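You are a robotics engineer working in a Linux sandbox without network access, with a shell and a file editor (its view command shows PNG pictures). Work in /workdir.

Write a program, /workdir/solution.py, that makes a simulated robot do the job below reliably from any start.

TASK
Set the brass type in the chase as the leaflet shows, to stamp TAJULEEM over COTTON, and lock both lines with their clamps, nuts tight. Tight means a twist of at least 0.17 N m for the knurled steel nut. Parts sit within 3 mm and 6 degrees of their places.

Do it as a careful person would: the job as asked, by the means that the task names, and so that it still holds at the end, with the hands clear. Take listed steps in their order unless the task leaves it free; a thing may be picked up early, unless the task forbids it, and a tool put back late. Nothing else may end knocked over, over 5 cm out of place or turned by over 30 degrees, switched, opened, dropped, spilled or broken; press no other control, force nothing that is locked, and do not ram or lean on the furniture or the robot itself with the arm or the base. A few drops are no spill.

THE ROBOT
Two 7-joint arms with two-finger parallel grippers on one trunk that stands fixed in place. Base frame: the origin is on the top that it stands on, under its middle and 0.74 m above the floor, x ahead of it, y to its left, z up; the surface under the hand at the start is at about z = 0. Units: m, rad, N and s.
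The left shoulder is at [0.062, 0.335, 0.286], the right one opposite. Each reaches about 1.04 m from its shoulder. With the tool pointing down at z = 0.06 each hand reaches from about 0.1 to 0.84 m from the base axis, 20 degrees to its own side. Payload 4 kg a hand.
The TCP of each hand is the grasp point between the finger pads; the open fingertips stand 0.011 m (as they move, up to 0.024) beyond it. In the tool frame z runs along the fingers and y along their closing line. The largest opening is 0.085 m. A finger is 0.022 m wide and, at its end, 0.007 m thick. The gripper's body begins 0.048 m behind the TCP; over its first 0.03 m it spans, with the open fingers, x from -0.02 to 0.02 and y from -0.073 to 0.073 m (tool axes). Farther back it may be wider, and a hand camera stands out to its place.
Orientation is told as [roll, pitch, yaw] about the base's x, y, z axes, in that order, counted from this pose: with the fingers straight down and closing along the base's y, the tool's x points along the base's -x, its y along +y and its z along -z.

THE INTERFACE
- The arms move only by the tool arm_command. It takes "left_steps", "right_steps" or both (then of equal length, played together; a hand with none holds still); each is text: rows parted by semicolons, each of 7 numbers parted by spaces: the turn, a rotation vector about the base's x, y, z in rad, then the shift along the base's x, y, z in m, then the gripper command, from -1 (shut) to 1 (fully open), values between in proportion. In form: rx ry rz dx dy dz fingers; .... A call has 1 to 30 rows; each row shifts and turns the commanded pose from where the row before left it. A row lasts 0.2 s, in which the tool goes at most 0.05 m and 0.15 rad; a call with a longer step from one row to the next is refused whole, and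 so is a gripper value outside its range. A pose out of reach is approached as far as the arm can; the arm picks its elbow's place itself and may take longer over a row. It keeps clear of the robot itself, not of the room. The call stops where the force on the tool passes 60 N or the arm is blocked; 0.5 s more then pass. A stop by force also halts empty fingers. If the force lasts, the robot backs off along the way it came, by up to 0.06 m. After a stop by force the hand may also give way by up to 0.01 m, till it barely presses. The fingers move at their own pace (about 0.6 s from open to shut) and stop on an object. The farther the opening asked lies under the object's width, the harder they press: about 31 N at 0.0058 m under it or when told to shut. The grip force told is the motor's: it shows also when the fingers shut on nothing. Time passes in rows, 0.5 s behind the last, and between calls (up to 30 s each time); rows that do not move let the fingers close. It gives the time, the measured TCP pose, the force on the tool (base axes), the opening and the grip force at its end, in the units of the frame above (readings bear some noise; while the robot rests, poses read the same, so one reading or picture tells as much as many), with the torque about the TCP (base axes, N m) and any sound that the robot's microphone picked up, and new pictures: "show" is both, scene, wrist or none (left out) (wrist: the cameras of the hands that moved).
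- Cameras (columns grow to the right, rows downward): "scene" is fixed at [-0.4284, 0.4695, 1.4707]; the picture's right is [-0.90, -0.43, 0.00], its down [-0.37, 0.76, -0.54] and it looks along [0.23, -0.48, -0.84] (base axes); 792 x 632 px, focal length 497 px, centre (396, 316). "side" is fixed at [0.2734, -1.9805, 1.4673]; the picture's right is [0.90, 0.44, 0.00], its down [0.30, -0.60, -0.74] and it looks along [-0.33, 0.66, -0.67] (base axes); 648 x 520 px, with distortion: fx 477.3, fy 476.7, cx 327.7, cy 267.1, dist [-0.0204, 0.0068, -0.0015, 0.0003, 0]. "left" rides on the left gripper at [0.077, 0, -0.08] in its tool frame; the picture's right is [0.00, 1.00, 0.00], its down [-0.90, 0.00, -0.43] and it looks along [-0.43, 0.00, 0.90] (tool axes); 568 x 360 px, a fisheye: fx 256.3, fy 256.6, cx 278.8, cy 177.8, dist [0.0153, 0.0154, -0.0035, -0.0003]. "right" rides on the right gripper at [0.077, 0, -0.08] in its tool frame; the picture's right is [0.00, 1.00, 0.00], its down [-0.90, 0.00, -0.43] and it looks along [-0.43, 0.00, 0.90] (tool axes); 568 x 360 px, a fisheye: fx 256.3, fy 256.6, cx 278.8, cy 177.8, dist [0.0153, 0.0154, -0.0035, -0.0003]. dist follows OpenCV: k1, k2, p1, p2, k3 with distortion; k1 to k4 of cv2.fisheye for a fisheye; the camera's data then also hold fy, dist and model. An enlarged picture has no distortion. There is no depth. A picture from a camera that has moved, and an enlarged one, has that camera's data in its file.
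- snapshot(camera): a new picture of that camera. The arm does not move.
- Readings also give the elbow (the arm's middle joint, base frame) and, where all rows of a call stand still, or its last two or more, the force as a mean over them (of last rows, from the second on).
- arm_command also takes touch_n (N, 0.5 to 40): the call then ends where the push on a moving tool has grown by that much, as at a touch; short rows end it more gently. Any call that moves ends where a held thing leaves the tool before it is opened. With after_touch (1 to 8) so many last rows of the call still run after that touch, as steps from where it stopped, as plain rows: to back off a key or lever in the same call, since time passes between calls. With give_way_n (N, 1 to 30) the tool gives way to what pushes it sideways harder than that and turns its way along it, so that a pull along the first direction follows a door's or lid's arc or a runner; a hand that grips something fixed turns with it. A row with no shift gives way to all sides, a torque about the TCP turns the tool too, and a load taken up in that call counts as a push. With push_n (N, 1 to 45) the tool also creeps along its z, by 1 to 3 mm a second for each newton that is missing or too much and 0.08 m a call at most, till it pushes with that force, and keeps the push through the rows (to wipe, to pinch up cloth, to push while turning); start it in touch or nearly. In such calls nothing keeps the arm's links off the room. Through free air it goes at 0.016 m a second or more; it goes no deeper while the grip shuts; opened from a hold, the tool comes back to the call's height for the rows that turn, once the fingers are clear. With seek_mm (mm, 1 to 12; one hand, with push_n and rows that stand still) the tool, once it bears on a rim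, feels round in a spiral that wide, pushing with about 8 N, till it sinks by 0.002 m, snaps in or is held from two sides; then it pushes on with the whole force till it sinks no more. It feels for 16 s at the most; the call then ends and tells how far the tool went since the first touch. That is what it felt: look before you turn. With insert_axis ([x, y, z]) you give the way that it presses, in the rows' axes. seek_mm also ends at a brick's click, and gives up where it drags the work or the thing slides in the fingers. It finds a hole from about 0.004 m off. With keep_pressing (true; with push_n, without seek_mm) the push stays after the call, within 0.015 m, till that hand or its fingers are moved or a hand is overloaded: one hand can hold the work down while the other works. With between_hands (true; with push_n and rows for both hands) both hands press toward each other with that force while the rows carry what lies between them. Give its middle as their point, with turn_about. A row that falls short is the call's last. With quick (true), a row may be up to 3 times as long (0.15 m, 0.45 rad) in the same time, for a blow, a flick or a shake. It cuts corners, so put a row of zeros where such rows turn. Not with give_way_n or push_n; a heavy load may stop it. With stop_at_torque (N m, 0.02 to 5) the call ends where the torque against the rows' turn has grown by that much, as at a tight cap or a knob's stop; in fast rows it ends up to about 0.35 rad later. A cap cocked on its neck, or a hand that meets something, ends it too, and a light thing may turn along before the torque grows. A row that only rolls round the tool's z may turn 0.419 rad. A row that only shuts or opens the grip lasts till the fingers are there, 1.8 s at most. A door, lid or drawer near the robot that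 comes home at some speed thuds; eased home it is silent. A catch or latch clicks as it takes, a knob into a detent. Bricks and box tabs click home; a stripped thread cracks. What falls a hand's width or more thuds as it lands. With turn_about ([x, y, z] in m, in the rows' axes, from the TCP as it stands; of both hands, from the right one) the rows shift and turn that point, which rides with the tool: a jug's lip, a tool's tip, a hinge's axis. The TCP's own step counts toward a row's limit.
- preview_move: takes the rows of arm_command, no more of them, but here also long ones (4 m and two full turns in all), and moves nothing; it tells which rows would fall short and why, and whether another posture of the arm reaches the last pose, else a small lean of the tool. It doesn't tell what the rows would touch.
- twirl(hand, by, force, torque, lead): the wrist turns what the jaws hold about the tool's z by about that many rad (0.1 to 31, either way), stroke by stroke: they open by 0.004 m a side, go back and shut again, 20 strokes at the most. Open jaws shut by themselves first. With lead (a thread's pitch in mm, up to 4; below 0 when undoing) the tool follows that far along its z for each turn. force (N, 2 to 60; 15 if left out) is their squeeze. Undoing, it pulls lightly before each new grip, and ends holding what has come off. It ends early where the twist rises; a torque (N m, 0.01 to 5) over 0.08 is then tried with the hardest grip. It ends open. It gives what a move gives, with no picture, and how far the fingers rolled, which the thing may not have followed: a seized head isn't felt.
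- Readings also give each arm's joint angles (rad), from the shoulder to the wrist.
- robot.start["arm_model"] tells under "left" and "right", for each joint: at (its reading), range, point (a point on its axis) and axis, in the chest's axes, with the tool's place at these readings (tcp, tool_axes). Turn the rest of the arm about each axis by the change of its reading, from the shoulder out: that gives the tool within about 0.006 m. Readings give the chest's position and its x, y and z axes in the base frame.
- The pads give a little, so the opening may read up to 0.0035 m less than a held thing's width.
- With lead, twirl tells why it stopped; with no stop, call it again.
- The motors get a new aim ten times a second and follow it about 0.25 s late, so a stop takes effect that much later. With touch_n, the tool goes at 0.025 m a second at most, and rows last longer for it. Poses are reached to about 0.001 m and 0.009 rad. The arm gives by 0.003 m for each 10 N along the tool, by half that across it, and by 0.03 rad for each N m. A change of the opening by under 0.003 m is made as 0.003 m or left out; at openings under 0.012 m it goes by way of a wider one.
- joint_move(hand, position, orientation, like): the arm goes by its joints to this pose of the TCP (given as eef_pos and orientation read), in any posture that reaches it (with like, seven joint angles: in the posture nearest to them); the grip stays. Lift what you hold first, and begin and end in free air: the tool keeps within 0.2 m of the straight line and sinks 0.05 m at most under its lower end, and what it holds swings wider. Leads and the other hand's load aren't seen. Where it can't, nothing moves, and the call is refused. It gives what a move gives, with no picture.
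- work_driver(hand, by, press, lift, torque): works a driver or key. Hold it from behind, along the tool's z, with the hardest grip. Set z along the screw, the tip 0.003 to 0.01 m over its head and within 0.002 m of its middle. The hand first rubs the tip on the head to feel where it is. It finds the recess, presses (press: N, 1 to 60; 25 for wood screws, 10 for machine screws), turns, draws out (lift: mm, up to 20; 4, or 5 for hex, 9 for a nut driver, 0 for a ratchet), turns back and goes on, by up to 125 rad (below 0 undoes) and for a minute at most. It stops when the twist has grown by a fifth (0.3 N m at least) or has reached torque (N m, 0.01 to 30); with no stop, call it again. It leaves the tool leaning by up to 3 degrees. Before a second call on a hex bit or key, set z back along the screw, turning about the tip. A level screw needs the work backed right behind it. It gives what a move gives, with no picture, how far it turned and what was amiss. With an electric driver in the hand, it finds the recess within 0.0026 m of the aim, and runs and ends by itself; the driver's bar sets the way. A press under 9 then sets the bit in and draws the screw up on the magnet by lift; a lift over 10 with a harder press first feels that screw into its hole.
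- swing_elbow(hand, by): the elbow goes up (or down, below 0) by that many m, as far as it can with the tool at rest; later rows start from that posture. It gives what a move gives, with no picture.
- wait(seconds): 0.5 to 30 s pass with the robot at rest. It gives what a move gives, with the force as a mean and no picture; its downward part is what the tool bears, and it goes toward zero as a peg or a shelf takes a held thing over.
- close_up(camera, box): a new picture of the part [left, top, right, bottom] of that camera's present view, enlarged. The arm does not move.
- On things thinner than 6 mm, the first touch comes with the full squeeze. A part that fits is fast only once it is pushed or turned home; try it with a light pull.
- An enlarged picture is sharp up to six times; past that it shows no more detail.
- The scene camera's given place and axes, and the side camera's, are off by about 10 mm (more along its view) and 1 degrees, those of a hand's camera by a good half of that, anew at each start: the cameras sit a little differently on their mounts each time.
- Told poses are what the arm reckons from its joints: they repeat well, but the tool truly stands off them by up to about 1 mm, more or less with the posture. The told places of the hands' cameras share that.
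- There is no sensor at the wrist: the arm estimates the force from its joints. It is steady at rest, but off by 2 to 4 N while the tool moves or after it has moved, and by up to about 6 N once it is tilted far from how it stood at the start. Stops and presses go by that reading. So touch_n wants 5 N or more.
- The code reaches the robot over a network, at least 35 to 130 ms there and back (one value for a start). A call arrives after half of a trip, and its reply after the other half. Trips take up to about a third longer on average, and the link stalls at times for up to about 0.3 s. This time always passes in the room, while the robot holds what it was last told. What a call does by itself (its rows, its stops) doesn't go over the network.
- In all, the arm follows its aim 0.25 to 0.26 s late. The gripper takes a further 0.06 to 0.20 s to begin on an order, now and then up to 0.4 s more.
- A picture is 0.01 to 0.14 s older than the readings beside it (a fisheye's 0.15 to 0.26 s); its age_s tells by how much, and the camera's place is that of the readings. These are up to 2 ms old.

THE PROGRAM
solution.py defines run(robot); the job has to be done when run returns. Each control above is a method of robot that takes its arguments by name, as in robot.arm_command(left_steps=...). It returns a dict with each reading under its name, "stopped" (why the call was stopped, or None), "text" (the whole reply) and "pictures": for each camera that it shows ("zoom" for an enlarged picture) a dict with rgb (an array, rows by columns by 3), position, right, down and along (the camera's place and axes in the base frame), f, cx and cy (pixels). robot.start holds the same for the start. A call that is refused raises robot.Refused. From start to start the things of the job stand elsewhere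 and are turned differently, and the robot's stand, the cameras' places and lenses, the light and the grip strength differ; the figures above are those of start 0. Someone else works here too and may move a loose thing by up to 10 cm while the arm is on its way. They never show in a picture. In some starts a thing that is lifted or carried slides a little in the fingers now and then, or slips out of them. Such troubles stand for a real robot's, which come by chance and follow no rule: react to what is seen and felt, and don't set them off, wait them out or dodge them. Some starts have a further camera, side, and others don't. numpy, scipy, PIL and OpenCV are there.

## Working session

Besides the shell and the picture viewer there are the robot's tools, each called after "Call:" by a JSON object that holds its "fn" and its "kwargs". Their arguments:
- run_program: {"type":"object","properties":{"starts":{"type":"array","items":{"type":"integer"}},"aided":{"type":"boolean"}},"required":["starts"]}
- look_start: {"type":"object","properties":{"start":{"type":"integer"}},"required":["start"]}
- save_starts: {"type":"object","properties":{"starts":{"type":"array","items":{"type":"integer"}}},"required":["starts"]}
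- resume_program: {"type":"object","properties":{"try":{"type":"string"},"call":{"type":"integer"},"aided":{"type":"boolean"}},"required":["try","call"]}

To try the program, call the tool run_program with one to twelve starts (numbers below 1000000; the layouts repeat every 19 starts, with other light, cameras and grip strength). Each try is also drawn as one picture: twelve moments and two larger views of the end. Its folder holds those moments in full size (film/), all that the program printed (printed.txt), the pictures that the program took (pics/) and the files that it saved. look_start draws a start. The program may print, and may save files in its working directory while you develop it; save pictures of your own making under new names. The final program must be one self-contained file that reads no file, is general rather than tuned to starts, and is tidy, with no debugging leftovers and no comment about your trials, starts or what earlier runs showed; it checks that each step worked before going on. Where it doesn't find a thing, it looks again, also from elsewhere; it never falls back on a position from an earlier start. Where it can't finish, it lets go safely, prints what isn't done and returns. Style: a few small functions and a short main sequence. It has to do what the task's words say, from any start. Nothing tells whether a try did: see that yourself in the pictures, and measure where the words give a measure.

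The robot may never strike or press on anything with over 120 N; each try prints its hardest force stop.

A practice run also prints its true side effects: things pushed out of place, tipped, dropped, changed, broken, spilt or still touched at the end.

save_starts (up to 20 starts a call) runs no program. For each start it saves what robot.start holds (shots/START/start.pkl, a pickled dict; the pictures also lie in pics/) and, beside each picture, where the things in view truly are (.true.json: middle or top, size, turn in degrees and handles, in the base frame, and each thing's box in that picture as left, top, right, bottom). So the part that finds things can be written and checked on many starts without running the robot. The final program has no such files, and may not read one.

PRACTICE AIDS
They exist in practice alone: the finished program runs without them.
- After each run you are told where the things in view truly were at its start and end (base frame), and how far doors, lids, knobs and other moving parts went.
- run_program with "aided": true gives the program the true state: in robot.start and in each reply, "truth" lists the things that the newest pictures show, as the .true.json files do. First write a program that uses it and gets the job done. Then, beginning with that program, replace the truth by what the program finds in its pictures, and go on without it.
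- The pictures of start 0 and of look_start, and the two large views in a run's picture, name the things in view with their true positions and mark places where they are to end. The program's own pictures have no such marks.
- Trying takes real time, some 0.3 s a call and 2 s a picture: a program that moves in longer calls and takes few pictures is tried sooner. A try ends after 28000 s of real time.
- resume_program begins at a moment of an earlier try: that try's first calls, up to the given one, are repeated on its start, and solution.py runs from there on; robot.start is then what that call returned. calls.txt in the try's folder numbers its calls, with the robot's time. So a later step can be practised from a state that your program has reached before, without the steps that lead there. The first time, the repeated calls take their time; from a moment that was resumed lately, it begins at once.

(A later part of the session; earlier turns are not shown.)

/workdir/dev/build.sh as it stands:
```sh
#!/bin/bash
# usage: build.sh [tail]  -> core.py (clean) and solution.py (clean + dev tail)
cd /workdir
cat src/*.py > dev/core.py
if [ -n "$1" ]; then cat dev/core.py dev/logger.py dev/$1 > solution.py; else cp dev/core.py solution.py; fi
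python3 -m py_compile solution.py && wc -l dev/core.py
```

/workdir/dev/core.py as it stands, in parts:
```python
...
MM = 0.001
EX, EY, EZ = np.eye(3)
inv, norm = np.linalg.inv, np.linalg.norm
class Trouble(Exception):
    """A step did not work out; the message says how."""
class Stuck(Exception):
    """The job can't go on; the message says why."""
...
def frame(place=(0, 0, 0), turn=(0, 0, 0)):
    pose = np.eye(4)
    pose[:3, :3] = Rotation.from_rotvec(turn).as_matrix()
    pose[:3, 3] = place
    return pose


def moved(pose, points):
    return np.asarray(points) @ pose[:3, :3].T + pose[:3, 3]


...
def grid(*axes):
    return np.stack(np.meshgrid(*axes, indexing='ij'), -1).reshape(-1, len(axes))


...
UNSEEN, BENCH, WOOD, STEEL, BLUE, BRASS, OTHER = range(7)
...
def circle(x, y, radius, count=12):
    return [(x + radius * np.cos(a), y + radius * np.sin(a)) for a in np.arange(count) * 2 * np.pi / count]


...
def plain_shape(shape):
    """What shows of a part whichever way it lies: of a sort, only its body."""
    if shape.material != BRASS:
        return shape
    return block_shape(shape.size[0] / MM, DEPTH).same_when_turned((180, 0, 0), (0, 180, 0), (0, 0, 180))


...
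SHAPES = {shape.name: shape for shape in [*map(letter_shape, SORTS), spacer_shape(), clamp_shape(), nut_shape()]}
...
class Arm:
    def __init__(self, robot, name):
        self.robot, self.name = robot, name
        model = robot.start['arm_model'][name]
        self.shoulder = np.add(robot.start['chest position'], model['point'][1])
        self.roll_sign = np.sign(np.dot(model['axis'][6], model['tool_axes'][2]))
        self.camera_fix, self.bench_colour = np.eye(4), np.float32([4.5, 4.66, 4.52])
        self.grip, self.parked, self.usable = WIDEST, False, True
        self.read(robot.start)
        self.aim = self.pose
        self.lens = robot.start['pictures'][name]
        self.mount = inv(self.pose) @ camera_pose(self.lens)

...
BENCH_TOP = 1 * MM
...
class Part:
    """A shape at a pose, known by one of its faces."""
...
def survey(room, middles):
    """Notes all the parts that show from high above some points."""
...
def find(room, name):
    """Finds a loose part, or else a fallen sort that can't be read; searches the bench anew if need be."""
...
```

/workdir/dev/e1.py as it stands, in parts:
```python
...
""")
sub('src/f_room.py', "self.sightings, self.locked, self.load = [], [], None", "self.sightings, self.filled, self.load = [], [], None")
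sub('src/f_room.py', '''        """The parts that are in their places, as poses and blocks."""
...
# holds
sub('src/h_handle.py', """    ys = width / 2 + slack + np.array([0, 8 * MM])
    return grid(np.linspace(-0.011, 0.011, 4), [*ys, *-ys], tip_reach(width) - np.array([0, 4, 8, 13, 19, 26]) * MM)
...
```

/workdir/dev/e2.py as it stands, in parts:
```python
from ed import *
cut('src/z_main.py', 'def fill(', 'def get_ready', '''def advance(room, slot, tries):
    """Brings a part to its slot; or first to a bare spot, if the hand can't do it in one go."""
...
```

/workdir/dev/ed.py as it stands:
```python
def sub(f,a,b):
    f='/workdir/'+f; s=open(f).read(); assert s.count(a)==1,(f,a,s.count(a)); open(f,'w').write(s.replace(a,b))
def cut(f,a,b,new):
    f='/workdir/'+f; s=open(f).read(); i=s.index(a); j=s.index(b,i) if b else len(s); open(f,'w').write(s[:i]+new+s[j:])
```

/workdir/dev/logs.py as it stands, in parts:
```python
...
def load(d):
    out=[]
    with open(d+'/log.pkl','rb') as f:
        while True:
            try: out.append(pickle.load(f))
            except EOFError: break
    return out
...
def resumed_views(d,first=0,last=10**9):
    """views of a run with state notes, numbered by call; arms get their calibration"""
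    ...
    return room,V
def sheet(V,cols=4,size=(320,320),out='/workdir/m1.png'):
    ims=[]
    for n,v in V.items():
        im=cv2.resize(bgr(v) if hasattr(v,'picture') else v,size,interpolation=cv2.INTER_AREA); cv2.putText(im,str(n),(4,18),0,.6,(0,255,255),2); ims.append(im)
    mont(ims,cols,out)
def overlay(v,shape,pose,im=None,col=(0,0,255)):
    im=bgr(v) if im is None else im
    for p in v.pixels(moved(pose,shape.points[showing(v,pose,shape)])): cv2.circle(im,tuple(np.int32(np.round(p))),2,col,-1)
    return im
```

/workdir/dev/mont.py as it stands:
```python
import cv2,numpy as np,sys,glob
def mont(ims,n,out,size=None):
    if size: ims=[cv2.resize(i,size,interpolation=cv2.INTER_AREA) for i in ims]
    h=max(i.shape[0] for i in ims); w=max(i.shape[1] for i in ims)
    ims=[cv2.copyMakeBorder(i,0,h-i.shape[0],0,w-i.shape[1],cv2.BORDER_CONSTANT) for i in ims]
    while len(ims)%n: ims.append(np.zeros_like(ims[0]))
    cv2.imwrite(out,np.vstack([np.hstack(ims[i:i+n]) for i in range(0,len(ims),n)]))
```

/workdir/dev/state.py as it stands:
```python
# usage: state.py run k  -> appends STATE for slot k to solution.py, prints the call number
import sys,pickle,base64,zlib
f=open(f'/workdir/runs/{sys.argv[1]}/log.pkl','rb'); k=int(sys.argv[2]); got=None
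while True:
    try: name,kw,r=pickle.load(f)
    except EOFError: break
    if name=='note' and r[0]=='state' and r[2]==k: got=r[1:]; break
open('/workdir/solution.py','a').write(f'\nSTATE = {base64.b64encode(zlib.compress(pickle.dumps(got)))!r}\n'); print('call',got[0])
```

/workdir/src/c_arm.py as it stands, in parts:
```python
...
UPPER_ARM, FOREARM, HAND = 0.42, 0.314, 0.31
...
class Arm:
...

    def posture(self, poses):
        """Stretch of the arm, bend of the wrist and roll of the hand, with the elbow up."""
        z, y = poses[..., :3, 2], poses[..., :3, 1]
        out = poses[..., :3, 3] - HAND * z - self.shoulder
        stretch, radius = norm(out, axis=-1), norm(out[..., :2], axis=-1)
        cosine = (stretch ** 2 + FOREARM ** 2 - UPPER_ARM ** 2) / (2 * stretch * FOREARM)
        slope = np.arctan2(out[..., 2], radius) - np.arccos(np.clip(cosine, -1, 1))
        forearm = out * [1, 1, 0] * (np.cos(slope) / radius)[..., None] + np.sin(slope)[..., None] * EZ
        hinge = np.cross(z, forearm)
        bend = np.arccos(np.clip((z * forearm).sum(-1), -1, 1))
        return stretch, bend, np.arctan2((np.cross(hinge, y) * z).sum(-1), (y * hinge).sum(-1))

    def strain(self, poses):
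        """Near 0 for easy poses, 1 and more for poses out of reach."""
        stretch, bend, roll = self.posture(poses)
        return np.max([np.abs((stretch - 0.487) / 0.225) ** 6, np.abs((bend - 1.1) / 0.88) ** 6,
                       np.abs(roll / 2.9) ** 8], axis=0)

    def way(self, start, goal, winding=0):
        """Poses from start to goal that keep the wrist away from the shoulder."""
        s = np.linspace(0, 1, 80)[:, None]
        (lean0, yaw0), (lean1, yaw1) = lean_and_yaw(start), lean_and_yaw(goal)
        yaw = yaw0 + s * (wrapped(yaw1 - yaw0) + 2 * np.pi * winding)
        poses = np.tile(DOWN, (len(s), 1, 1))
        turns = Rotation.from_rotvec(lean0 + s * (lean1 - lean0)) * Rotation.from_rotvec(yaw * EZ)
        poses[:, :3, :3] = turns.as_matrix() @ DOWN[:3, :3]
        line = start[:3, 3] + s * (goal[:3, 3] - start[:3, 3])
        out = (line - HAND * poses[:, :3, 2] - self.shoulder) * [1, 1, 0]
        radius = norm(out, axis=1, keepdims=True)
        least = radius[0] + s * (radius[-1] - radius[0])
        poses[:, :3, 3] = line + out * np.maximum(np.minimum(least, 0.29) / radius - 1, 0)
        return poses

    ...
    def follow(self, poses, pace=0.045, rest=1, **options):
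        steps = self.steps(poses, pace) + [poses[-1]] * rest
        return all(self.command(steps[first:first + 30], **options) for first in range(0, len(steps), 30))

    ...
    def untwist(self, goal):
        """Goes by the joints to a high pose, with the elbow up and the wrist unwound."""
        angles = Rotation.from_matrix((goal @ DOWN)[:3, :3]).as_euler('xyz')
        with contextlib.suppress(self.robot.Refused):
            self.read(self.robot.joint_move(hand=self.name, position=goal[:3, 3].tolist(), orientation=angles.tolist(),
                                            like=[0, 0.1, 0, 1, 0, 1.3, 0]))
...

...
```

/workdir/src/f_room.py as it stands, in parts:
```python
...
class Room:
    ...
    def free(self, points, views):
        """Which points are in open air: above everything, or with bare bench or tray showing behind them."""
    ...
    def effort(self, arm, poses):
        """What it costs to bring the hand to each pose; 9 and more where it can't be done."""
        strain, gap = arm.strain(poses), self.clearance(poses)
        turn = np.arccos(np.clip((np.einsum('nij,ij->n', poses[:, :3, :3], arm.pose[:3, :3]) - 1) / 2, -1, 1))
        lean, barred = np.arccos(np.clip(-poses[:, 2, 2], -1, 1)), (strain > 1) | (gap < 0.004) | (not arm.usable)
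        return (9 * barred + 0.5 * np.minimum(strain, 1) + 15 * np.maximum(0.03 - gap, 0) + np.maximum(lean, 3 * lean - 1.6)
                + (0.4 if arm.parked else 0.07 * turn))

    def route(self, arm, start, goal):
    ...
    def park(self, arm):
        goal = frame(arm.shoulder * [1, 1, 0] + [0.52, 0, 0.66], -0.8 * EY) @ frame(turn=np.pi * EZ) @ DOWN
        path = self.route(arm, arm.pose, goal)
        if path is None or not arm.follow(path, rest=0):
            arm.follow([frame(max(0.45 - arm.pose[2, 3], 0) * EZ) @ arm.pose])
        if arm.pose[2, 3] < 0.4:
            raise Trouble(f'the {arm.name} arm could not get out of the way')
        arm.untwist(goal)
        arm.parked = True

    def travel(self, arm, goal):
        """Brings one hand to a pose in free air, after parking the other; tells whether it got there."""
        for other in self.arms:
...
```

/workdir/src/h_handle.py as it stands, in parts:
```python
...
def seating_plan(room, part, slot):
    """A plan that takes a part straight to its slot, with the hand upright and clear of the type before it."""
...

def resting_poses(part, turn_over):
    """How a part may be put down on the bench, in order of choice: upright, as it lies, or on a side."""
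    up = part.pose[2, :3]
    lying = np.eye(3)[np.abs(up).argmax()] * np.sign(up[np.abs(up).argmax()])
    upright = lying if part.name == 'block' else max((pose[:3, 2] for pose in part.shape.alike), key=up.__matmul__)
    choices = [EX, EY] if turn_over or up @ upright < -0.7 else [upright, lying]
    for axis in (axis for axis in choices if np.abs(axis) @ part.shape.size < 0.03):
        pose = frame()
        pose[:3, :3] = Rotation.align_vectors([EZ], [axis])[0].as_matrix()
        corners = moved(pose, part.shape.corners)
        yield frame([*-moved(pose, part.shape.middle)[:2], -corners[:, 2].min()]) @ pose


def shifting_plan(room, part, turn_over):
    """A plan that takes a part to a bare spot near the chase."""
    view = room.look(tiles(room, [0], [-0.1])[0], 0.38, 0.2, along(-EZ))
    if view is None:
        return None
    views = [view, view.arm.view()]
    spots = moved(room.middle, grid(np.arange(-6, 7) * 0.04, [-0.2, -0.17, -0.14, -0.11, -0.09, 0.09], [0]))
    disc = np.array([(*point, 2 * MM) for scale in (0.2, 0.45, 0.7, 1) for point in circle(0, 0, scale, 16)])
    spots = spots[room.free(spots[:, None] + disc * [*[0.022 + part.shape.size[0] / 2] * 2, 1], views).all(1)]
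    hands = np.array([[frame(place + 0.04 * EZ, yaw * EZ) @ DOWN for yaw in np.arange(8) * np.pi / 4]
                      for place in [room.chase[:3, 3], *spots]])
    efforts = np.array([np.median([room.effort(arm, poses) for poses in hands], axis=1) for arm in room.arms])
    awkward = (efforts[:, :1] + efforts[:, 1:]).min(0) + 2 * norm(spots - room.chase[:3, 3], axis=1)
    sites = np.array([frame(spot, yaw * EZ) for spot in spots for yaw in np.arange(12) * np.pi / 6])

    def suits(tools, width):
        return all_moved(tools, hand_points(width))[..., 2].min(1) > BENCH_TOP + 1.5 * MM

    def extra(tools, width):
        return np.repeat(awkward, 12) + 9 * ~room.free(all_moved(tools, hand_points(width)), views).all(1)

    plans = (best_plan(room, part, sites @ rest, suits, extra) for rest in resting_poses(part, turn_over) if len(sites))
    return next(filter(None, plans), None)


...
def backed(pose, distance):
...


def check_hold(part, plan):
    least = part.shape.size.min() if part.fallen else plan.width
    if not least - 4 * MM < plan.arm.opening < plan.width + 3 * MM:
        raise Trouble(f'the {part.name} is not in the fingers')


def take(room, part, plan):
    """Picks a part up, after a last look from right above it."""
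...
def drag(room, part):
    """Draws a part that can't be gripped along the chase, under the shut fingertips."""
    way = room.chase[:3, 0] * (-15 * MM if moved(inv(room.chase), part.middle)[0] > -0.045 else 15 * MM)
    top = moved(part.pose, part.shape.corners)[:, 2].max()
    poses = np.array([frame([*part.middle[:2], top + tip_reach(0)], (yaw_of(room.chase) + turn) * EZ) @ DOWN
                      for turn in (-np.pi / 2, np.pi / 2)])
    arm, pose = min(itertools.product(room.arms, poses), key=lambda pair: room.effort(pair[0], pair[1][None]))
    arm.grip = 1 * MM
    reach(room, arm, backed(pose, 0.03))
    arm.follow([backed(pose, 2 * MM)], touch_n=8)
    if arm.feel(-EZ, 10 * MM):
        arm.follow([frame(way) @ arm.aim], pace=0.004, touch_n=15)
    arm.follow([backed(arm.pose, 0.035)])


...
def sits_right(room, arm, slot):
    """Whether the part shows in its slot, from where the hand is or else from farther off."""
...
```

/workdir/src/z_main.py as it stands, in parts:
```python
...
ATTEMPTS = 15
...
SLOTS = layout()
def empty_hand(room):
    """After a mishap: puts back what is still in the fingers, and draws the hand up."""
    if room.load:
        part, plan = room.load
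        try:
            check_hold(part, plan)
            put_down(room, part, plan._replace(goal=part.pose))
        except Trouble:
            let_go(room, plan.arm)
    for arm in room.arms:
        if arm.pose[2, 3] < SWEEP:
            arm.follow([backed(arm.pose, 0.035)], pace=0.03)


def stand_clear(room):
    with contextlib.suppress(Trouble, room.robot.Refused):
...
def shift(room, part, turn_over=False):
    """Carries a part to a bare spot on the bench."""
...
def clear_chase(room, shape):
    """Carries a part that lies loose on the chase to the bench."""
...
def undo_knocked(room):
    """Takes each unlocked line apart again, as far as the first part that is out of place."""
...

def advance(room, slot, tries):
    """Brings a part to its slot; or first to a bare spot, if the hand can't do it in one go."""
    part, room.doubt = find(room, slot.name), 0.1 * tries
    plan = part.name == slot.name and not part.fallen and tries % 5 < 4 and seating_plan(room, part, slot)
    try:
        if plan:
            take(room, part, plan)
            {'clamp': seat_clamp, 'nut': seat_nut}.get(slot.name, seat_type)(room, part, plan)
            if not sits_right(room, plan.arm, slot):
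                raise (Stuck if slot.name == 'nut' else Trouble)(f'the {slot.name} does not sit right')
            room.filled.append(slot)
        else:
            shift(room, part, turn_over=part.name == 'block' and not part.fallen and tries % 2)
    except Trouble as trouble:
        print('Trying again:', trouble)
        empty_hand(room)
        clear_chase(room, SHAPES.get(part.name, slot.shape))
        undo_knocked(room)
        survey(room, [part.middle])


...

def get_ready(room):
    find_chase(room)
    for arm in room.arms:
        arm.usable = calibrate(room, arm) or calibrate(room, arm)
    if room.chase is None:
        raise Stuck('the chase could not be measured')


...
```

```bash
cd /workdir && cat dev/calls.py; tail -14 runs/028_start0/calls.txt | cut -c1-220; python3 dev/calls.py runs/028_start0 698 713 | cut -c1-220
```

```text
import sys; sys.path.insert(0,'/workdir/dev')
from logs import *
d=sys.argv[1]; a,b=int(sys.argv[2]),int(sys.argv[3])
L=[x for x in load(d) if x[0]!='note']
np.set_printoptions(suppress=True,linewidth=200)
for n,(name,kw,r) in enumerate(L):
    if a<=n<=b:
        if not isinstance(r,dict): print(n,name,kw,'REFUSED',r); continue
        if name in('close_up','snapshot'): print(n,name,kw); continue
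        h='left' if 'left_steps' in kw or kw.get('hand')=='left' else 'right'
        k={x:y for x,y in kw.items() if 'steps' not in x}
        s=''
        if h+'_steps' in kw:
            R=np.array([[float(v) for v in row.split()] for row in kw[h+'_steps'].split(';')]); s=f'{len(R)} rows sum {(R[:,3:6].sum(0)*1000).round(1)} g{R[-1,6]:.2f}'
        print(n,name,h,s,k,'t',r['t'],'pos',(np.array(r[h+'_eef_pos'])*1000).round(1),'ori',r[h+'_orientation'],'F',r[h+'_contact_force'],'T',r[h+'_wrist_torque'],'w',r[h+'_grip_width'],r[h+'_grip_force'],(r['stopped'] or '')[:60])
        if len(sys.argv)>4: print('    ',r['text'][:int(sys.argv[4])])
778 1300.1 s arm_command
779 1301.5 s arm_command
780 1308.7 s arm_command
781 1310.8 s arm_command
782 1311.8 s arm_command
783 1312.8 s arm_command
784 1314.2 s arm_command
785 1315.4 s arm_command
786 1316.8 s arm_command
787 1317.5 s arm_command
788 1318.3 s arm_command
789 1319.1 s arm_command
790 1319.9 s arm_command
791 1320.7 s arm_command
698 arm_command right 1 rows sum [ -4.6  -0.2 -12.1] g-0.32 {} t 1297.3 pos [285.8 111.3  50. ] ori [-0.002, -0.351, -3.136] F [-0.6, -0.6, 1.7] T [0.4, -0.16, 0.11] w 0.0288 0.1 
699 arm_command right 3 rows sum [ -7.5  -0.  -20.7] g-0.32 {'touch_n': 9} t 1299.1 pos [279.4 111.1  29.9] ori [-0.003, -0.351, -3.136] F [-0.5, 1.2, 2.6] T [0.07, -0.17, 0.09] w 0.0288 0.1 
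700 arm_command right 1 rows sum [0. 0. 0.] g-1.00 {} t 1300.1 pos [279.5 111.1  30. ] ori [-0.003, -0.351, -3.136] F [-0.4, 1.0, 3.0] T [0.08, -0.19, 0.1] w 0.0209 31.2 
701 arm_command right 2 rows sum [ 0.7  0.3 20.2] g-1.00 {'touch_n': 20} t 1301.5 pos [279.9 111.   50.1] ori [-0.003, -0.351, -3.136] F [-1.1, -1.0, -0.5] T [0.15, -0.18, -0.21] w 0.0209 31.2 
702 arm_command right 18 rows sum [-42.8  21.3   2.3] g-1.00 {} t 1308.7 pos [236.  132.3  51.6] ori [-0.002, 1.218, -2.096] F [1.2, -1.6, 1.8] T [-0.32, 0.36, 0.45] w 0.0209 31.0 
703 arm_command right 2 rows sum [  0.2   0.  -27.8] g-1.00 {'touch_n': 7} t 1310.8 pos [236.8 133.3  27.3] ori [-0.026, 1.218, -2.117] F [2.3, -1.2, 3.2] T [-0.21, 0.45, 0.44] w 0.0209 31.1 stopped in row 2 (right hand)
704 arm_command right 2 rows sum [ 0.   0.  -1.2] g-1.00 {} t 1311.8 pos [236.8 133.3  27.1] ori [-0.035, 1.218, -2.126] F [2.1, -1.3, 5.6] T [-0.25, 0.62, 0.52] w 0.0209 31.0 
705 arm_command right 2 rows sum [ 0.   0.  -1.2] g-1.00 {} t 1312.8 pos [236.8 133.3  27. ] ori [-0.044, 1.218, -2.133] F [2.0, -1.9, 7.8] T [-0.27, 0.7, 0.55] w 0.0209 29.9 
706 arm_command right 1 rows sum [0. 0. 0.] g-0.27 {} t 1314.2 pos [237.  133.1  27.2] ori [-0.047, 1.217, -2.136] F [2.3, -1.3, 4.0] T [-0.31, 0.56, 0.37] w 0.0308 0.0 
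707 arm_command right 3 rows sum [-16.  -28.8  14.4] g-0.27 {} t 1315.4 pos [225.4 114.2  34.6] ori [-0.039, 1.217, -2.128] F [1.6, -1.7, 1.9] T [-0.2, 0.22, 0.51] w 0.0308 0.1 
708 arm_command right 30 rows sum [ -9.6 -17.4  59.5] g1.00 {} t 1316.8 pos [225.9 115.5  36.4] ori [-0.021, 1.222, -2.11] F [1.5, -1.9, 2.2] T [-0.23, 0.48, 0.58] w 0.0851 0.1 
709 arm_command right 20 rows sum [ 357.9 -449.2  623.6] g1.00 {} t 1317.5 pos [225.6 116.6  38.6] ori [-0.021, 1.222, -2.112] F [1.9, -2.2, 1.3] T [-0.07, 0.37, 0.45] w 0.0851 0.0 
710 arm_command right 11 rows sum [  0.    0.  411.4] g1.00 {} t 1318.3 pos [226.1 117.9  40.9] ori [-0.021, 1.223, -2.114] F [1.5, -2.3, 1.9] T [-0.08, 0.46, 0.37] w 0.0851 0.0 
711 arm_command right 3 rows sum [-16.4 -28.5  11.9] g1.00 {} t 1319.1 pos [225.6 117.2  40.8] ori [-0.021, 1.223, -2.121] F [0.7, -2.0, 2.8] T [-0.19, 0.33, 0.39] w 0.0851 0.2 
712 arm_command right 20 rows sum [ 358.2 -450.9  619.2] g1.00 {} t 1319.9 pos [225.8 118.5  42.9] ori [-0.021, 1.223, -2.121] F [1.3, -2.3, 1.7] T [0.01, 0.22, 0.5] w 0.0851 0.1 
713 arm_command right 11 rows sum [  0.    0.  407.1] g1.00 {} t 1320.7 pos [226.4 119.4  44.5] ori [-0.021, 1.223, -2.123] F [2.5, -2.3, 1.2] T [0.01, 0.47, 0.41] w 0.0851 0.1 
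```

View /workdir/runs/028_start0/film.png

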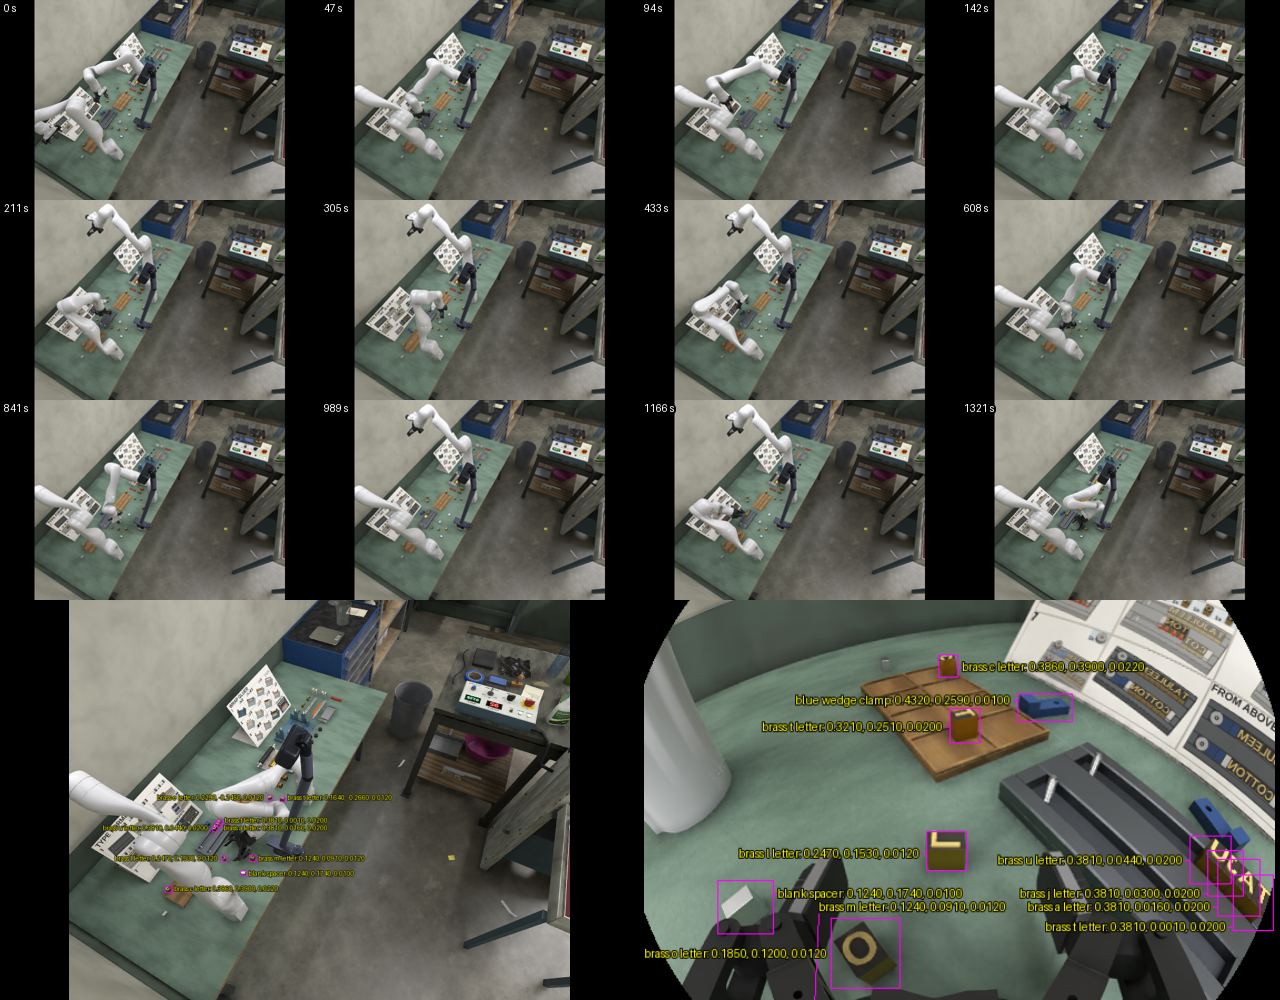

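```bash
cd /workdir && python3 - <<'E'
import sys; sys.path.insert(0,'dev')
from logs import *
L=[x for x in load('runs/028_start0') if x[0]!='note']
for n in (701,702,707,708,709,713):
    r=L[n][2]; t=r['text']; print(n,r['stopped'],r['right_joint angles'],r['right_elbow'],'|',t[:t.find('t:')][:400].replace('\n',' '))
print(L[0][2]['arm_model']['right']['range'])
E
python3 dev/calls.py runs/028_start0 612 632 | cut -c1-200
```

```text
701 None [0.499, 1.058, -0.848, 1.445, 0.463, 1.079, -1.342] [0.383, -0.1621, 0.497] | 
702 None [0.901, 1.459, -0.609, 2.499, -0.161, -2.028, 0.522] [0.3249, -0.0071, 0.3358] | 
707 None [1.218, 1.415, -0.248, 2.532, -0.302, -2.046, 0.01] [0.2092, 0.058, 0.353] | 
708 None [1.208, 1.415, -0.264, 2.531, -0.305, -2.051, 0.033] [0.2118, 0.056, 0.353] | 
709 None [1.194, 1.41, -0.286, 2.531, -0.302, -2.051, 0.058] [0.2179, 0.0541, 0.3548] | 
713 None [1.155, 1.401, -0.347, 2.529, -0.305, -2.049, 0.122] [0.233, 0.0469, 0.359] | 
[[-3.05433, 3.05433], [-2.19911, 2.19911], [-3.05433, 3.05433], [0.03491, 2.53073], [-3.05433, 3.05433], [-2.04204, 2.04204], [-3.05433, 3.05433]]
612 arm_command left 18 rows sum [-44.1 -73.  -17.6] g1.00 {} t 1150.6 pos [297.3  58.8  96.5] ori [0.0, 0.0, -2.092] F [0.3, 0.3, -2.5] T [0.03, 0.03, -0.06] w 0.0851 0.1 
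613 close_up {'camera': 'left', 'box': [221, 0, 543, 288]}
614 close_up {'camera': 'left', 'box': [343, 88, 421, 166]}
615 arm_command left 18 rows sum [-0.2 11.7 -0.1] g1.00 {} t 1155.1 pos [297.5  70.1  96.6] ori [-0.002, -0.002, 2.091] F [1.1, 0.6, -1.2] T [-0.03, 0.27, -0.04] w 0.0851 0.0 
616 close_up {'camera': 'left', 'box': [10, 0, 332, 286]}
617 close_up {'camera': 'left', 'box': [132, 87, 209, 164]}
618 snapshot {'camera': 'left'}
619 arm_command left 8 rows sum [-77.4  68.6 204.8] g1.00 {} t 1157.7 pos [219.6 138.7 301.5] ori [0.0, 0.0, 2.089] F [1.0, -0.2, -2.2] T [0.24, 0.01, -0.02] w 0.0851 0.0 
620 close_up {'camera': 'left', 'box': [153, 0, 401, 191]}
621 snapshot {'camera': 'left'}
622 arm_command left 9 rows sum [ 173.1  -49.2 -219.4] g-0.32 {} t 1166.5 pos [393.2  88.7  82. ] ori [0.459, -0.007, 2.66] F [0.6, 1.3, -0.9] T [-0.01, 0.12, 0.17] w 0.0288 0.1 
623 close_up {'camera': 'left', 'box': [235, 157, 315, 237]}
624 arm_command left 1 rows sum [ -2.8  -4.4 -11.7] g-0.32 {} t 1167.4 pos [390.1  84.4  70.4] ori [0.463, -0.002, 2.66] F [0.4, -0.1, -2.4] T [-0.06, 0.02, 0.02] w 0.0288 0.1 
625 arm_command left 3 rows sum [ -4.6  -8.6 -19.7] g-0.32 {'touch_n': 9} t 1169.2 pos [385.5  76.   50.7] ori [0.464, -0.002, 2.66] F [1.5, 0.0, -0.6] T [0.06, 0.12, 0.08] w 0.0288 0.0 
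626 arm_command left 1 rows sum [0. 0. 0.] g-1.00 {} t 1170.4 pos [385.6  76.4  50.6] ori [0.462, -0.003, 2.66] F [1.3, 1.2, -0.5] T [-0.11, -0.01, 0.09] w 0.0209 30.7 
627 arm_command left 2 rows sum [ 0.3  0.2 20.2] g-1.00 {'touch_n': 20} t 1171.8 pos [386.   76.3  70.9] ori [0.462, -0.002, 2.66] F [0.3, 0.4, -4.5] T [-0.19, 0.12, -0.08] w 0.0209 30.4 
628 arm_command left 19 rows sum [-101.1  -34.9   -6.1] g-1.00 {} t 1175.8 pos [285.1  41.6  65. ] ori [-0.002, 0.702, 0.527] F [0.3, 0.1, -1.8] T [-0.03, 0.02, 0.12] w 0.0 25.0 stopped in row 18 (lef
629 arm_command left 1 rows sum [0. 0. 0.] g-0.48 {} t 1176.8 pos [286.   41.5  65.2] ori [0.0, 0.702, 0.529] F [-0.3, 0.3, -1.9] T [-0.05, -0.11, 0.17] w 0.022 0.0 
630 arm_command left 3 rows sum [20.4 11.3 26.9] g-0.48 {} t 1177.9 pos [306.   52.9  91.9] ori [-0.002, 0.701, 0.527] F [-0.6, 0.1, -2.8] T [-0.13, 0.07, 0.16] w 0.022 0.1 
631 arm_command left 9 rows sum [ 86.8  95.6 183.1] g1.00 {} t 1180.3 pos [392.2 149.  275.1] ori [0.003, 0.002, 1.049] F [0.2, -0.3, -2.4] T [0.12, -0.02, -0.01] w 0.0851 0.1 
632 close_up {'camera': 'left', 'box': [184, 0, 369, 160]}
```

```bash
cd /workdir/dev && cat > e3.py <<'E'
from ed import *
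sub('src/c_arm.py', '''        stretch, bend, roll = self.posture(poses)
        return np.max([np.abs((stretch - 0.487) / 0.225) ** 6, np.abs((bend - 1.1) / 0.88) ** 6,
                       np.abs(roll / 2.9) ** 8], axis=0)
''', '''        stretch, bend, roll = self.posture(poses)
        room_to_rise = norm(np.maximum(self.wrist(poses), [-9, -9, 0]), axis=-1)
        return np.max([np.abs((stretch - 0.487) / 0.225) ** 6, np.maximum((0.487 - room_to_rise) / 0.22, 0) ** 6,
                       np.abs((bend - 1.1) / 0.88) ** 6, np.abs(roll / 2.9) ** 8], axis=0)
''')
sub('src/c_arm.py', '''    def posture(self, poses):
        """Stretch of the arm, bend of the wrist and roll of the hand, with the elbow up."""
        z, y = poses[..., :3, 2], poses[..., :3, 1]
        out = poses[..., :3, 3] - HAND * z - self.shoulder
''', '''    def wrist(self, poses):
        """Where the wrist is, counted from the shoulder."""
        return poses[..., :3, 3] - HAND * poses[..., :3, 2] - self.shoulder

    def posture(self, poses):
        """Stretch of the arm, bend of the wrist and roll of the hand, with the elbow up."""
        z, y, out = poses[..., :3, 2], poses[..., :3, 1], self.wrist(poses)
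''')
sub('src/c_arm.py', '''        line = start[:3, 3] + s * (goal[:3, 3] - start[:3, 3])
        out = (line - HAND * poses[:, :3, 2] - self.shoulder) * [1, 1, 0]
''', '''        poses[:, :3, 3] = start[:3, 3] + s * (goal[:3, 3] - start[:3, 3])
        out = self.wrist(poses) * [1, 1, 0]
''')
sub('src/c_arm.py', "        poses[:, :3, 3] = line + out * np.maximum(", "        poses[:, :3, 3] += out * np.maximum(")
sub('src/f_room.py', '''        if path is None or not arm.follow(path, rest=0):
            arm.follow([frame(max(0.45 - arm.pose[2, 3], 0) * EZ) @ arm.pose])
        if arm.pose[2, 3] < 0.4:
            raise Trouble(f'the {arm.name} arm could not get out of the way')
        arm.untwist(goal)
''', '''        if path is None or not arm.follow(path, rest=0):
            out = arm.wrist(arm.pose) * [1, 1, 0]
            ease = np.clip(0.42 - norm(out), -0.06, 0.06) * out / norm(out)
            arm.follow([frame(ease + max(z - arm.pose[2, 3], 0) * EZ) @ arm.pose for z in (0.16, 0.45)])
        if arm.pose[2, 3] > 0.15:
            arm.untwist(goal)
        if arm.pose[2, 3] < 0.4:
            raise Trouble(f'the {arm.name} arm could not get out of the way')
''')
cut('src/h_handle.py', 'def resting_poses', 'def shifting_plan', '''def resting_poses(part, turn_over):
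    """How a part may be put down on the bench, in order of choice: upright, as it lies, or on a side.

    It may be left leaning the way it lay, but so little that it settles on the side that is meant.
    """
    up, shape = part.pose[2, :3], part.shape
    lying = np.eye(3)[np.abs(up).argmax()] * np.sign(up[np.abs(up).argmax()])
    upright = lying if part.name == 'block' else max((pose[:3, 2] for pose in shape.alike), key=up.__matmul__)
    choices = [EX, EY] if turn_over or up @ upright < -0.7 else [upright, lying]
    for axis in (axis for axis in choices if np.abs(axis) @ shape.size < 0.03):
        lean = up - (up @ axis) * axis
        if norm(lean) > 0.2:
            safe = 0.5 / np.max(np.abs(lean) / shape.size) / (np.abs(axis) @ shape.size)
            axis = axis + lean * min(safe, 0.5 / norm(lean), 1 / max(up @ axis, 0.01))
        pose = frame()
        pose[:3, :3] = Rotation.align_vectors([EZ], [axis])[0].as_matrix()
        yield frame([*-moved(pose, shape.middle)[:2], -moved(pose, shape.corners)[:, 2].min()]) @ pose


''')
sub('src/h_handle.py', '''    arm.follow([backed(arm.pose, 0.035)], pace=0.03)


def put_down''', '''    withdraw(arm)


def put_down''')
sub('src/h_handle.py', '''def check_hold(''', '''def withdraw(arm):
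    """Draws the fingers straight back, and a leaning hand then upward."""
    back = backed(arm.pose, 0.035)
    arm.follow([back, frame(0.05 * norm(back[:2, 2]) * EZ) @ back], pace=0.03)


def check_hold(''')
sub('src/h_handle.py', "    arm.follow([backed(arm.pose, 0.035)])\n", "    withdraw(arm)\n")
sub('src/z_main.py', "            arm.follow([backed(arm.pose, 0.035)], pace=0.03)\n", "            withdraw(arm)\n")
cut('src/z_main.py', 'def advance(', 'def get_ready', '''def recover(room, shape, places):
    """After a mishap: empties the hand, clears the chase, and looks at the bench round the hand and some places."""
    places = [arm.pose[:3, 3] * [1, 1, 0] for arm in room.arms if not arm.parked] + places
    empty_hand(room)
    clear_chase(room, shape)
    undo_knocked(room)
    survey(room, places)


def advance(room, slot, tries):
    """Brings a part to its slot; or first to a bare spot, if the hand can't do it in one go."""
    part, room.doubt = find(room, slot.name), 0.1 * tries
    plan = part.name == slot.name and not part.fallen and tries % 5 < 4 and seating_plan(room, part, slot)
    try:
        if not plan:
            return shift(room, part, turn_over=part.name == 'block' and not part.fallen and tries % 2)
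        take(room, part, plan)
        {'clamp': seat_clamp, 'nut': seat_nut}.get(slot.name, seat_type)(room, part, plan)
        if not sits_right(room, plan.arm, slot):
            raise (Stuck if slot.name == 'nut' else Trouble)(f'the {slot.name} does not sit right')
        room.filled.append(slot)
    except Trouble as trouble:
        print('Trying again:', trouble)
        recover(room, SHAPES.get(part.name, slot.shape), [part.middle])


def empty_slots(room):
    return [slot for slot in SLOTS if slot not in room.filled]


def fill_chase(room):
    tries = collections.Counter()
    while empty_slots(room):
        slot = empty_slots(room)[0]
        if tries[slot] == ATTEMPTS:
            raise Stuck(f'the {slot.name} could not be set')
        with contextlib.suppress(Trouble):
            advance(room, slot, tries[slot])
        tries[slot] += 1


''')
E
python3 e3.py && cd .. && dev/build.sh && cat > dev/t29.py <<'E'
# stand-up feasibility offline, with the bench pictures of a run
import sys,time; sys.path.insert(0,'/workdir/dev')
from logs import *
d=sys.argv[1]; n=int(sys.argv[2])
room,V=resumed_views(d,n,n+1); views=list(V.values())
room.look=lambda *a,**k: views[0]; views[0].arm.view=lambda *a: views[1]
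for a in room.arms: a.parked=True
rng=np.random.default_rng(0)
spots = moved(room.middle, grid(np.arange(-6, 7) * 0.04, [-0.2, -0.17, -0.14, -0.11, -0.09, 0.09], [0]))
disc = np.array([(*point, 2 * MM) for scale in (0.2, 0.45, 0.7, 1) for point in circle(0, 0, scale, 16)])
spots = spots[room.free(spots[:, None] + disc * [0.03,0.03, 1], views).all(1)]
spots=spots[np.argsort(norm(spots-room.chase[:3,3],axis=1))[:8]]; print(len(spots))
for name,turn in [('J',EY),('T',EY),('M',EY),('T',EX),('spacer',EY),('spacer',EX),('clamp',EX)]:
    out=[];t=time.time()
    for i in range(8):
        s=SHAPES[name]; pose=frame(turn=rng.uniform(0,6.28)*EZ)@frame(turn=turn*np.pi/2)
        pose=frame(spots[i%len(spots)]*[1,1,0]+[*-moved(pose,s.middle)[:2],BENCH_TOP-moved(pose,s.corners)[:,2].min()])@pose
        p=Part(s.faces[0],pose,1,views); plan=shifting_plan(room,p,False)
        lean=lambda T: int(np.degrees(np.arccos(-T[2,2])))
        out.append('-' if not plan else 'lie' if abs(plan.goal[2,2])<0.5 else f'{plan.cost:.1f}:{lean(p.pose@plan.grip)}/{lean(plan.goal@plan.grip)}')
    print(name,turn,out,round((time.time()-t)/8,1),'s')
E
python3 - <<'E'
import sys; sys.path.insert(0,'/workdir/dev')
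from logs import *
L=[x for x in load('runs/028_start0') if x[0]!='note']
print([n+78 for n in range(1,len(L)-1) if L[n][0]=='close_up' and L[n+1][0]=='snapshot' and L[n-1][0]=='arm_command' and max(L[n-1][2]['left_eef_pos'][2]<0.4 and L[n-1][2]['left_eef_pos'][2], L[n-1][2]['right_eef_pos'][2]<0.4 and L[n-1][2]['right_eef_pos'][2])>0.25])
E
```

```text
1681 dev/core.py
[116, 212, 257, 289, 321, 347, 379, 410, 442, 467, 500, 580, 619, 698, 747, 772]
```

```bash
cd /workdir && python3 dev/t29.py runs/028_start0 116
```

```text
8
J [0. 1. 0.] ['4.8:19/55', '4.1:30/45', '5.2:9/65', '5.2:9/65', 'lie', '4.2:49/25', '4.6:30/45', '4.7:19/55'] 1.4 s
T [0. 1. 0.] ['4.1:30/42', '3.8:39/32', '4.1:19/52', '4.6:10/62', 'lie', '3.8:30/42', '4.2:19/52', '3.7:30/42'] 1.8 s
M [0. 1. 0.] ['3.3:29/36', '4.1:9/56', '3.3:30/36', '3.4:29/36', '6.6:9/76', '3.5:19/46', '3.7:30/36', '3.6:39/26'] 1.8 s
T [1. 0. 0.] ['3.3:30/34', '3.3:30/34', '3.7:19/44', '3.5:19/44', '4.0:9/54', '3.5:20/44', '3.4:19/44', '3.3:30/34'] 1.9 s
spacer [0. 1. 0.] ['4.3:20/53', '4.3:39/33', '4.6:30/43', '4.0:30/43', 'lie', '4.0:39/33', '4.5:19/53', '4.0:30/43'] 1.4 s
spacer [1. 0. 0.] ['3.3:30/33', '3.3:30/33', '3.3:29/33', '3.5:39/23', '5.7:10/73', '3.6:29/33', '3.2:29/33', '3.5:20/43'] 1.9 s/workdir/dev/t29.py:19: RuntimeWarning: invalid value encountered in arccos
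  lean=lambda T: int(np.degrees(np.arccos(-T[2,2])))
Traceback (most recent call last):
  File "/workdir/dev/t29.py", line 20, in <module>
    out.append('-' if not plan else 'lie' if abs(plan.goal[2,2])<0.5 else f'{plan.cost:.1f}:{lean(p.pose@plan.grip)}/{lean(plan.goal@plan.grip)}')
                                                                                             ~~~~^^^^^^^^^^^^^^^^^^
  File "/workdir/dev/t29.py", line 19, in <lambda>
    lean=lambda T: int(np.degrees(np.arccos(-T[2,2])))
                   ~~~^^^^^^^^^^^^^^^^^^^^^^^^^^^^^^^^
ValueError: cannot convert float NaN to integer
```

```bash
cd /workdir/dev && python3 - <<'E'
from ed import *
sub('src/f_room.py', '''        lean, barred = np.arccos(np.clip(-poses[:, 2, 2], -1, 1)), (strain > 1) | (gap < 0.004) | (not arm.usable)
        return (9 * barred + 0.5 * np.minimum(strain, 1) + 15 * np.maximum(0.03 - gap, 0) + np.maximum(lean, 3 * lean - 1.6)
                + (0.4 if arm.parked else 0.07 * turn))
''', '''        lean = np.arccos(np.clip(-poses[:, 2, 2], -1, 1))
        barred = (strain > 1) | (gap < 0.004) | (lean > 1.15) | (not arm.usable)
        return (9 * barred + 0.5 * np.minimum(strain, 1) + 15 * np.maximum(0.03 - gap, 0)
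                + np.maximum(lean, 3 * lean - 1.6) + (0.4 if arm.parked else 0.07 * turn))
''')
E
cd .. && sed -i 's/np.arccos(-T\[2,2\])/np.arccos(min(1,-T[2,2]))/; s/for name,turn in \[.*/for name,turn in [("J",EY),("clamp",EX),("nut",EX)]:/' dev/t29.py && dev/build.sh && python3 dev/t29.py runs/028_start0 116;  dev/build.sh drops.py; echo "LAST = 12" >> solution.py; python3 dev/state.py 026_start0 4
```

```text
1682 dev/core.py
8
J [0. 1. 0.] ['4.8:19/55', '4.1:30/45', '5.2:9/65', '5.2:9/65', 'lie', '4.2:49/25', '4.6:30/45', '4.7:19/55'] 1.5 s
clamp [1. 0. 0.] ['-', '-', 'lie', '4.1:20/43', '4.1:39/23', '3.8:29/33', '4.9:0/63', '3.9:29/33'] 1.0 s
nut [1. 0. 0.] ['3.6:30/33', '3.6:30/33', '3.7:19/43', '3.6:19/43', 'lie', '3.4:29/33', '3.7:19/43', '3.8:39/23'] 4.2 s
1682 dev/core.py
call 163
```

Call:
{"fn": "resume_program", "kwargs": {"try": "026_start0", "call": 163}}

```text
start 0: the program ran to its end; ended at 1953 s after 1052 calls; force stops 0; side effects: none; picture: runs/029_start0/film.png
truly, at the start (base frame, m): brass t letter middle [0.486, -0.287, 0.012], turned 31.0 degrees; brass a letter middle [0.216, -0.11, 0.012], turned 3.0 degrees; brass j letter middle [0.438, 0.14, 0.012], turned -19.0 degrees; brass u letter middle [0.09, -0.182, 0.012], turned 1.0 degrees; brass l letter middle [0.258, 0.139, 0.012], turned -167.0 degrees; brass e letter middle [0.229, -0.245, 0.012], turned 138.0 degrees; brass e letter middle [0.361, -0.28, 0.012], turned 5.0 degrees; brass m letter middle [0.124, 0.091, 0.012], turned -178.0 degrees; blue wedge clamp middle [0.432, 0.259, 0.01], turned 167.0 degrees; blank spacer middle [0.124, 0.174, 0.01], turned 108.0 degrees; brass c letter middle [0.386, 0.39, 0.022], turned 68.0 degrees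; brass o letter middle [0.513, -0.132, 0.012], turned -97.0 degrees; brass t letter middle [0.321, 0.251, 0.02], turned -97.0 degrees; brass t letter middle [0.164, -0.266, 0.012], turned 108.0 degrees; brass o letter middle [0.19, 0.126, 0.012], turned 13.0 degrees; brass n letter middle [0.483, -0.089, 0.012], turned -134.0 degrees
truly, at the end (base frame, m): brass t letter middle [0.381, 0.001, 0.02], turned -90.0 degrees; brass a letter middle [0.381, 0.016, 0.02], turned -90.0 degrees; brass j letter middle [0.381, 0.03, 0.02], turned -90.0 degrees; brass u letter middle [0.381, 0.044, 0.02], turned -90.0 degrees; brass l letter middle [0.381, 0.057, 0.02], turned -90.0 degrees; brass e letter middle [0.381, 0.07, 0.02], turned -90.0 degrees; brass e letter middle [0.381, 0.083, 0.02], turned -90.0 degrees; brass m letter middle [0.381, 0.1, 0.02], turned -90.0 degrees; blue wedge clamp middle [0.432, 0.259, 0.01], turned 167.0 degrees; blank spacer middle [0.329, -0.001, 0.018], turned -90.0 degrees; brass c letter middle [0.329, 0.012, 0.02], turned -90.0 degrees; brass o letter middle [0.329, 0.028, 0.02], turned 90.0 degrees; brass t letter middle [0.25, 0.151, 0.007], turned -120.0 degrees; brass t letter middle [0.329, 0.044, 0.02], turned -90.0 degrees; brass o letter middle [0.268, 0.112, 0.011], turned -30.0 degrees; brass n letter middle [0.483, -0.089, 0.012], turned -134.0 degrees
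```

```bash
cd /workdir && cat > dev/story.py <<'E'
# compact story of a run
import sys,re
for d in sys.argv[1:]:
    out=[]
    for l in open(f'/workdir/runs/{d}/printed.txt'):
        l=l.replace('np.float64','').replace('array','').strip()
        n=lambda s: ','.join(re.findall(r'-?\d+\.?\d*',s))
        if l.startswith('=='): w=l.split(); out.append(f'\n{w[1]}{w[2]}@{w[4] if len(w)>4 else ""}:')
        elif l.startswith('DROP'): out.append('DROP')
        elif l.startswith('Trying'): out.append('!'+l[14:].replace('the ','')+';')
        elif l.startswith('located'): out.append('loc'+n(l).split(',')[0])
        elif l.startswith('close'): v=n(l).split(','); out.append(f'[{v[0]} @{round(float(v[1]))},{round(float(v[2]))},{round(float(v[3]))}]')
        elif l.startswith('shift'): out.append('shift'+('T' if 'True' in l or 'shift 1' in l else '')+('-NONE' if 'None' in l else ''))
        elif l.startswith('examined'):
            a=l.split()[1]; b=l.split('->')[1].strip(); m=re.findall(r"'(\w+)'",b); out.append(a if m and m[0]==a else f'{a}>{m[0] if m else 0}')
        elif l.startswith('take'): w=l.split(); out.append(f'{w[1][0].upper()}{float(w[2]):.1f}')
        elif l.startswith(('Stopped','Out of','Both','unlocking','Traceback','drag')) or 'Error' in l: out.append(l[:110])
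        elif 'calibration' in l: out.append(l[:1]+'cal'+n(l).split(',')[0])
    print('##',d,' '.join(out))
E
python3 dev/story.py 029_start0
```

```text
## 029_start0 
4L@163: L L1.2 DROP !fingers are empty; loc0.62 [0.77 @23,28,23] shift L1.8 loc0.28 block>L shift L2.4 L L1.0 
5E@291: E L1.0 DROP !fingers are empty; loc0.59 [0.82 @-18,22,18] shift L1.0 !fingers are empty; loc0.63 [0.88 @55,-24,19] shift L1.3 loc0.32 E L0.9 
6E@414: block block>0 block>0 block>0 block>0 block>0 block>0 block>N block>0 block>0 shift L1.2 block>E shift L3.2 E L1.0 DROP !fingers are empty; loc0.68 [0.82 @-39,6,28] shift L1.0 loc0.31 block>E shift R2.1 E shift R0.7 E R0.8 
7M@669: M R0.7 DROP !fingers are empty; loc0.64 [0.81 @-69,-12,28] shift R0.7 loc0.3 block>M shift R2.2 M R0.9 
8spacer@792: spacer R1.4 DROP !fingers are empty; loc0.52 [0.77 @73,-25,17] shift R2.4 loc0.26 spacer R1.1 
9C@889: C shift L1.3 C L1.0 !fingers are empty; loc0.29 C L0.9 
10O@972: O R1.3 DROP !fingers are empty; loc0.54 [0.68 @-14,-26,18] shift R1.0 loc0.28 O R0.8 
11T@1071: T R0.7 DROP !fingers are empty; loc0.55 [0.53 @5,-27,14] shift R1.9 !block is no longer where it was; loc0.54 [0.52 @5,-26,15] shift R1.9 loc0.3 T shift L1.2 T L1.0 Stopped, as practice ends here. Not done: T, O, N, spacer, clamp, clamp, nut, nut
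```

```bash
cd /workdir && cat > dev/fallen.py <<'E'
# overlays of located parts: usage run [indices]
import sys; sys.path.insert(0,'/workdir/dev')
from logs import *
d='runs/'+sys.argv[1]; notes=[r for n,k,r in load(d) if n=='note' and r[0]=='fallen']
pick=[int(a) for a in sys.argv[2:]] or range(len(notes)); ims=[]
for i in pick:
    _,n,name,size,pose,score=notes[i]; room,V=resumed_views(d,n-8,n+12)
    shape=plain_shape(min((s for s in SHAPES.values() if s.material==BRASS),key=lambda s:abs(s.size[0]-size[0]))) if name=='block' else SHAPES[name]
    zoom=[(k,v) for k,v in V.items() if v.picture.get('model')!='fisheye' and v.picture['f']/norm(v.pose[:3,3]-pose[:3,3])>3500]
    print(i,n,name,round(score,2),[k for k,_ in zoom])
    for k,v in (zoom+zoom[-1:]*4)[:4]:
        im=cv2.resize(overlay(v,shape,pose),(300,300),interpolation=cv2.INTER_AREA); cv2.putText(im,f'{i}:{k}',(4,18),0,.6,(0,255,255),2); ims.append(im)
mont(ims,4,'/workdir/m1.png')
E
python3 dev/fallen.py 029_start0 7 8; grep -A3 "close 0.5" runs/029_start0/printed.txt | cut -c1-120
```

```text
7 1102 block 0.53 [1096, 1099, 1102, 1108]
8 1123 block 0.52 [1117, 1120, 1123, 1129]
  close 0.53 [  5.4 -26.8  14.4] [-0.99  0.11 -0.09]
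shift False [0.263 0.023 0.008]
take right 1.86 seen 0.19 [ 0.1 -0.9  0.1]
Trying again: the block is no longer where it was
--
  close 0.52 [  5.3 -26.4  14.7] [-0.99 -0.05  0.11]
shift False [0.253 0.161 0.008]
take right 1.91 seen 0.33 [ 0.5 -1.3 -0.3]
gripped 23.5 20.8 [-0.0003  0.0004  0.0001]
```

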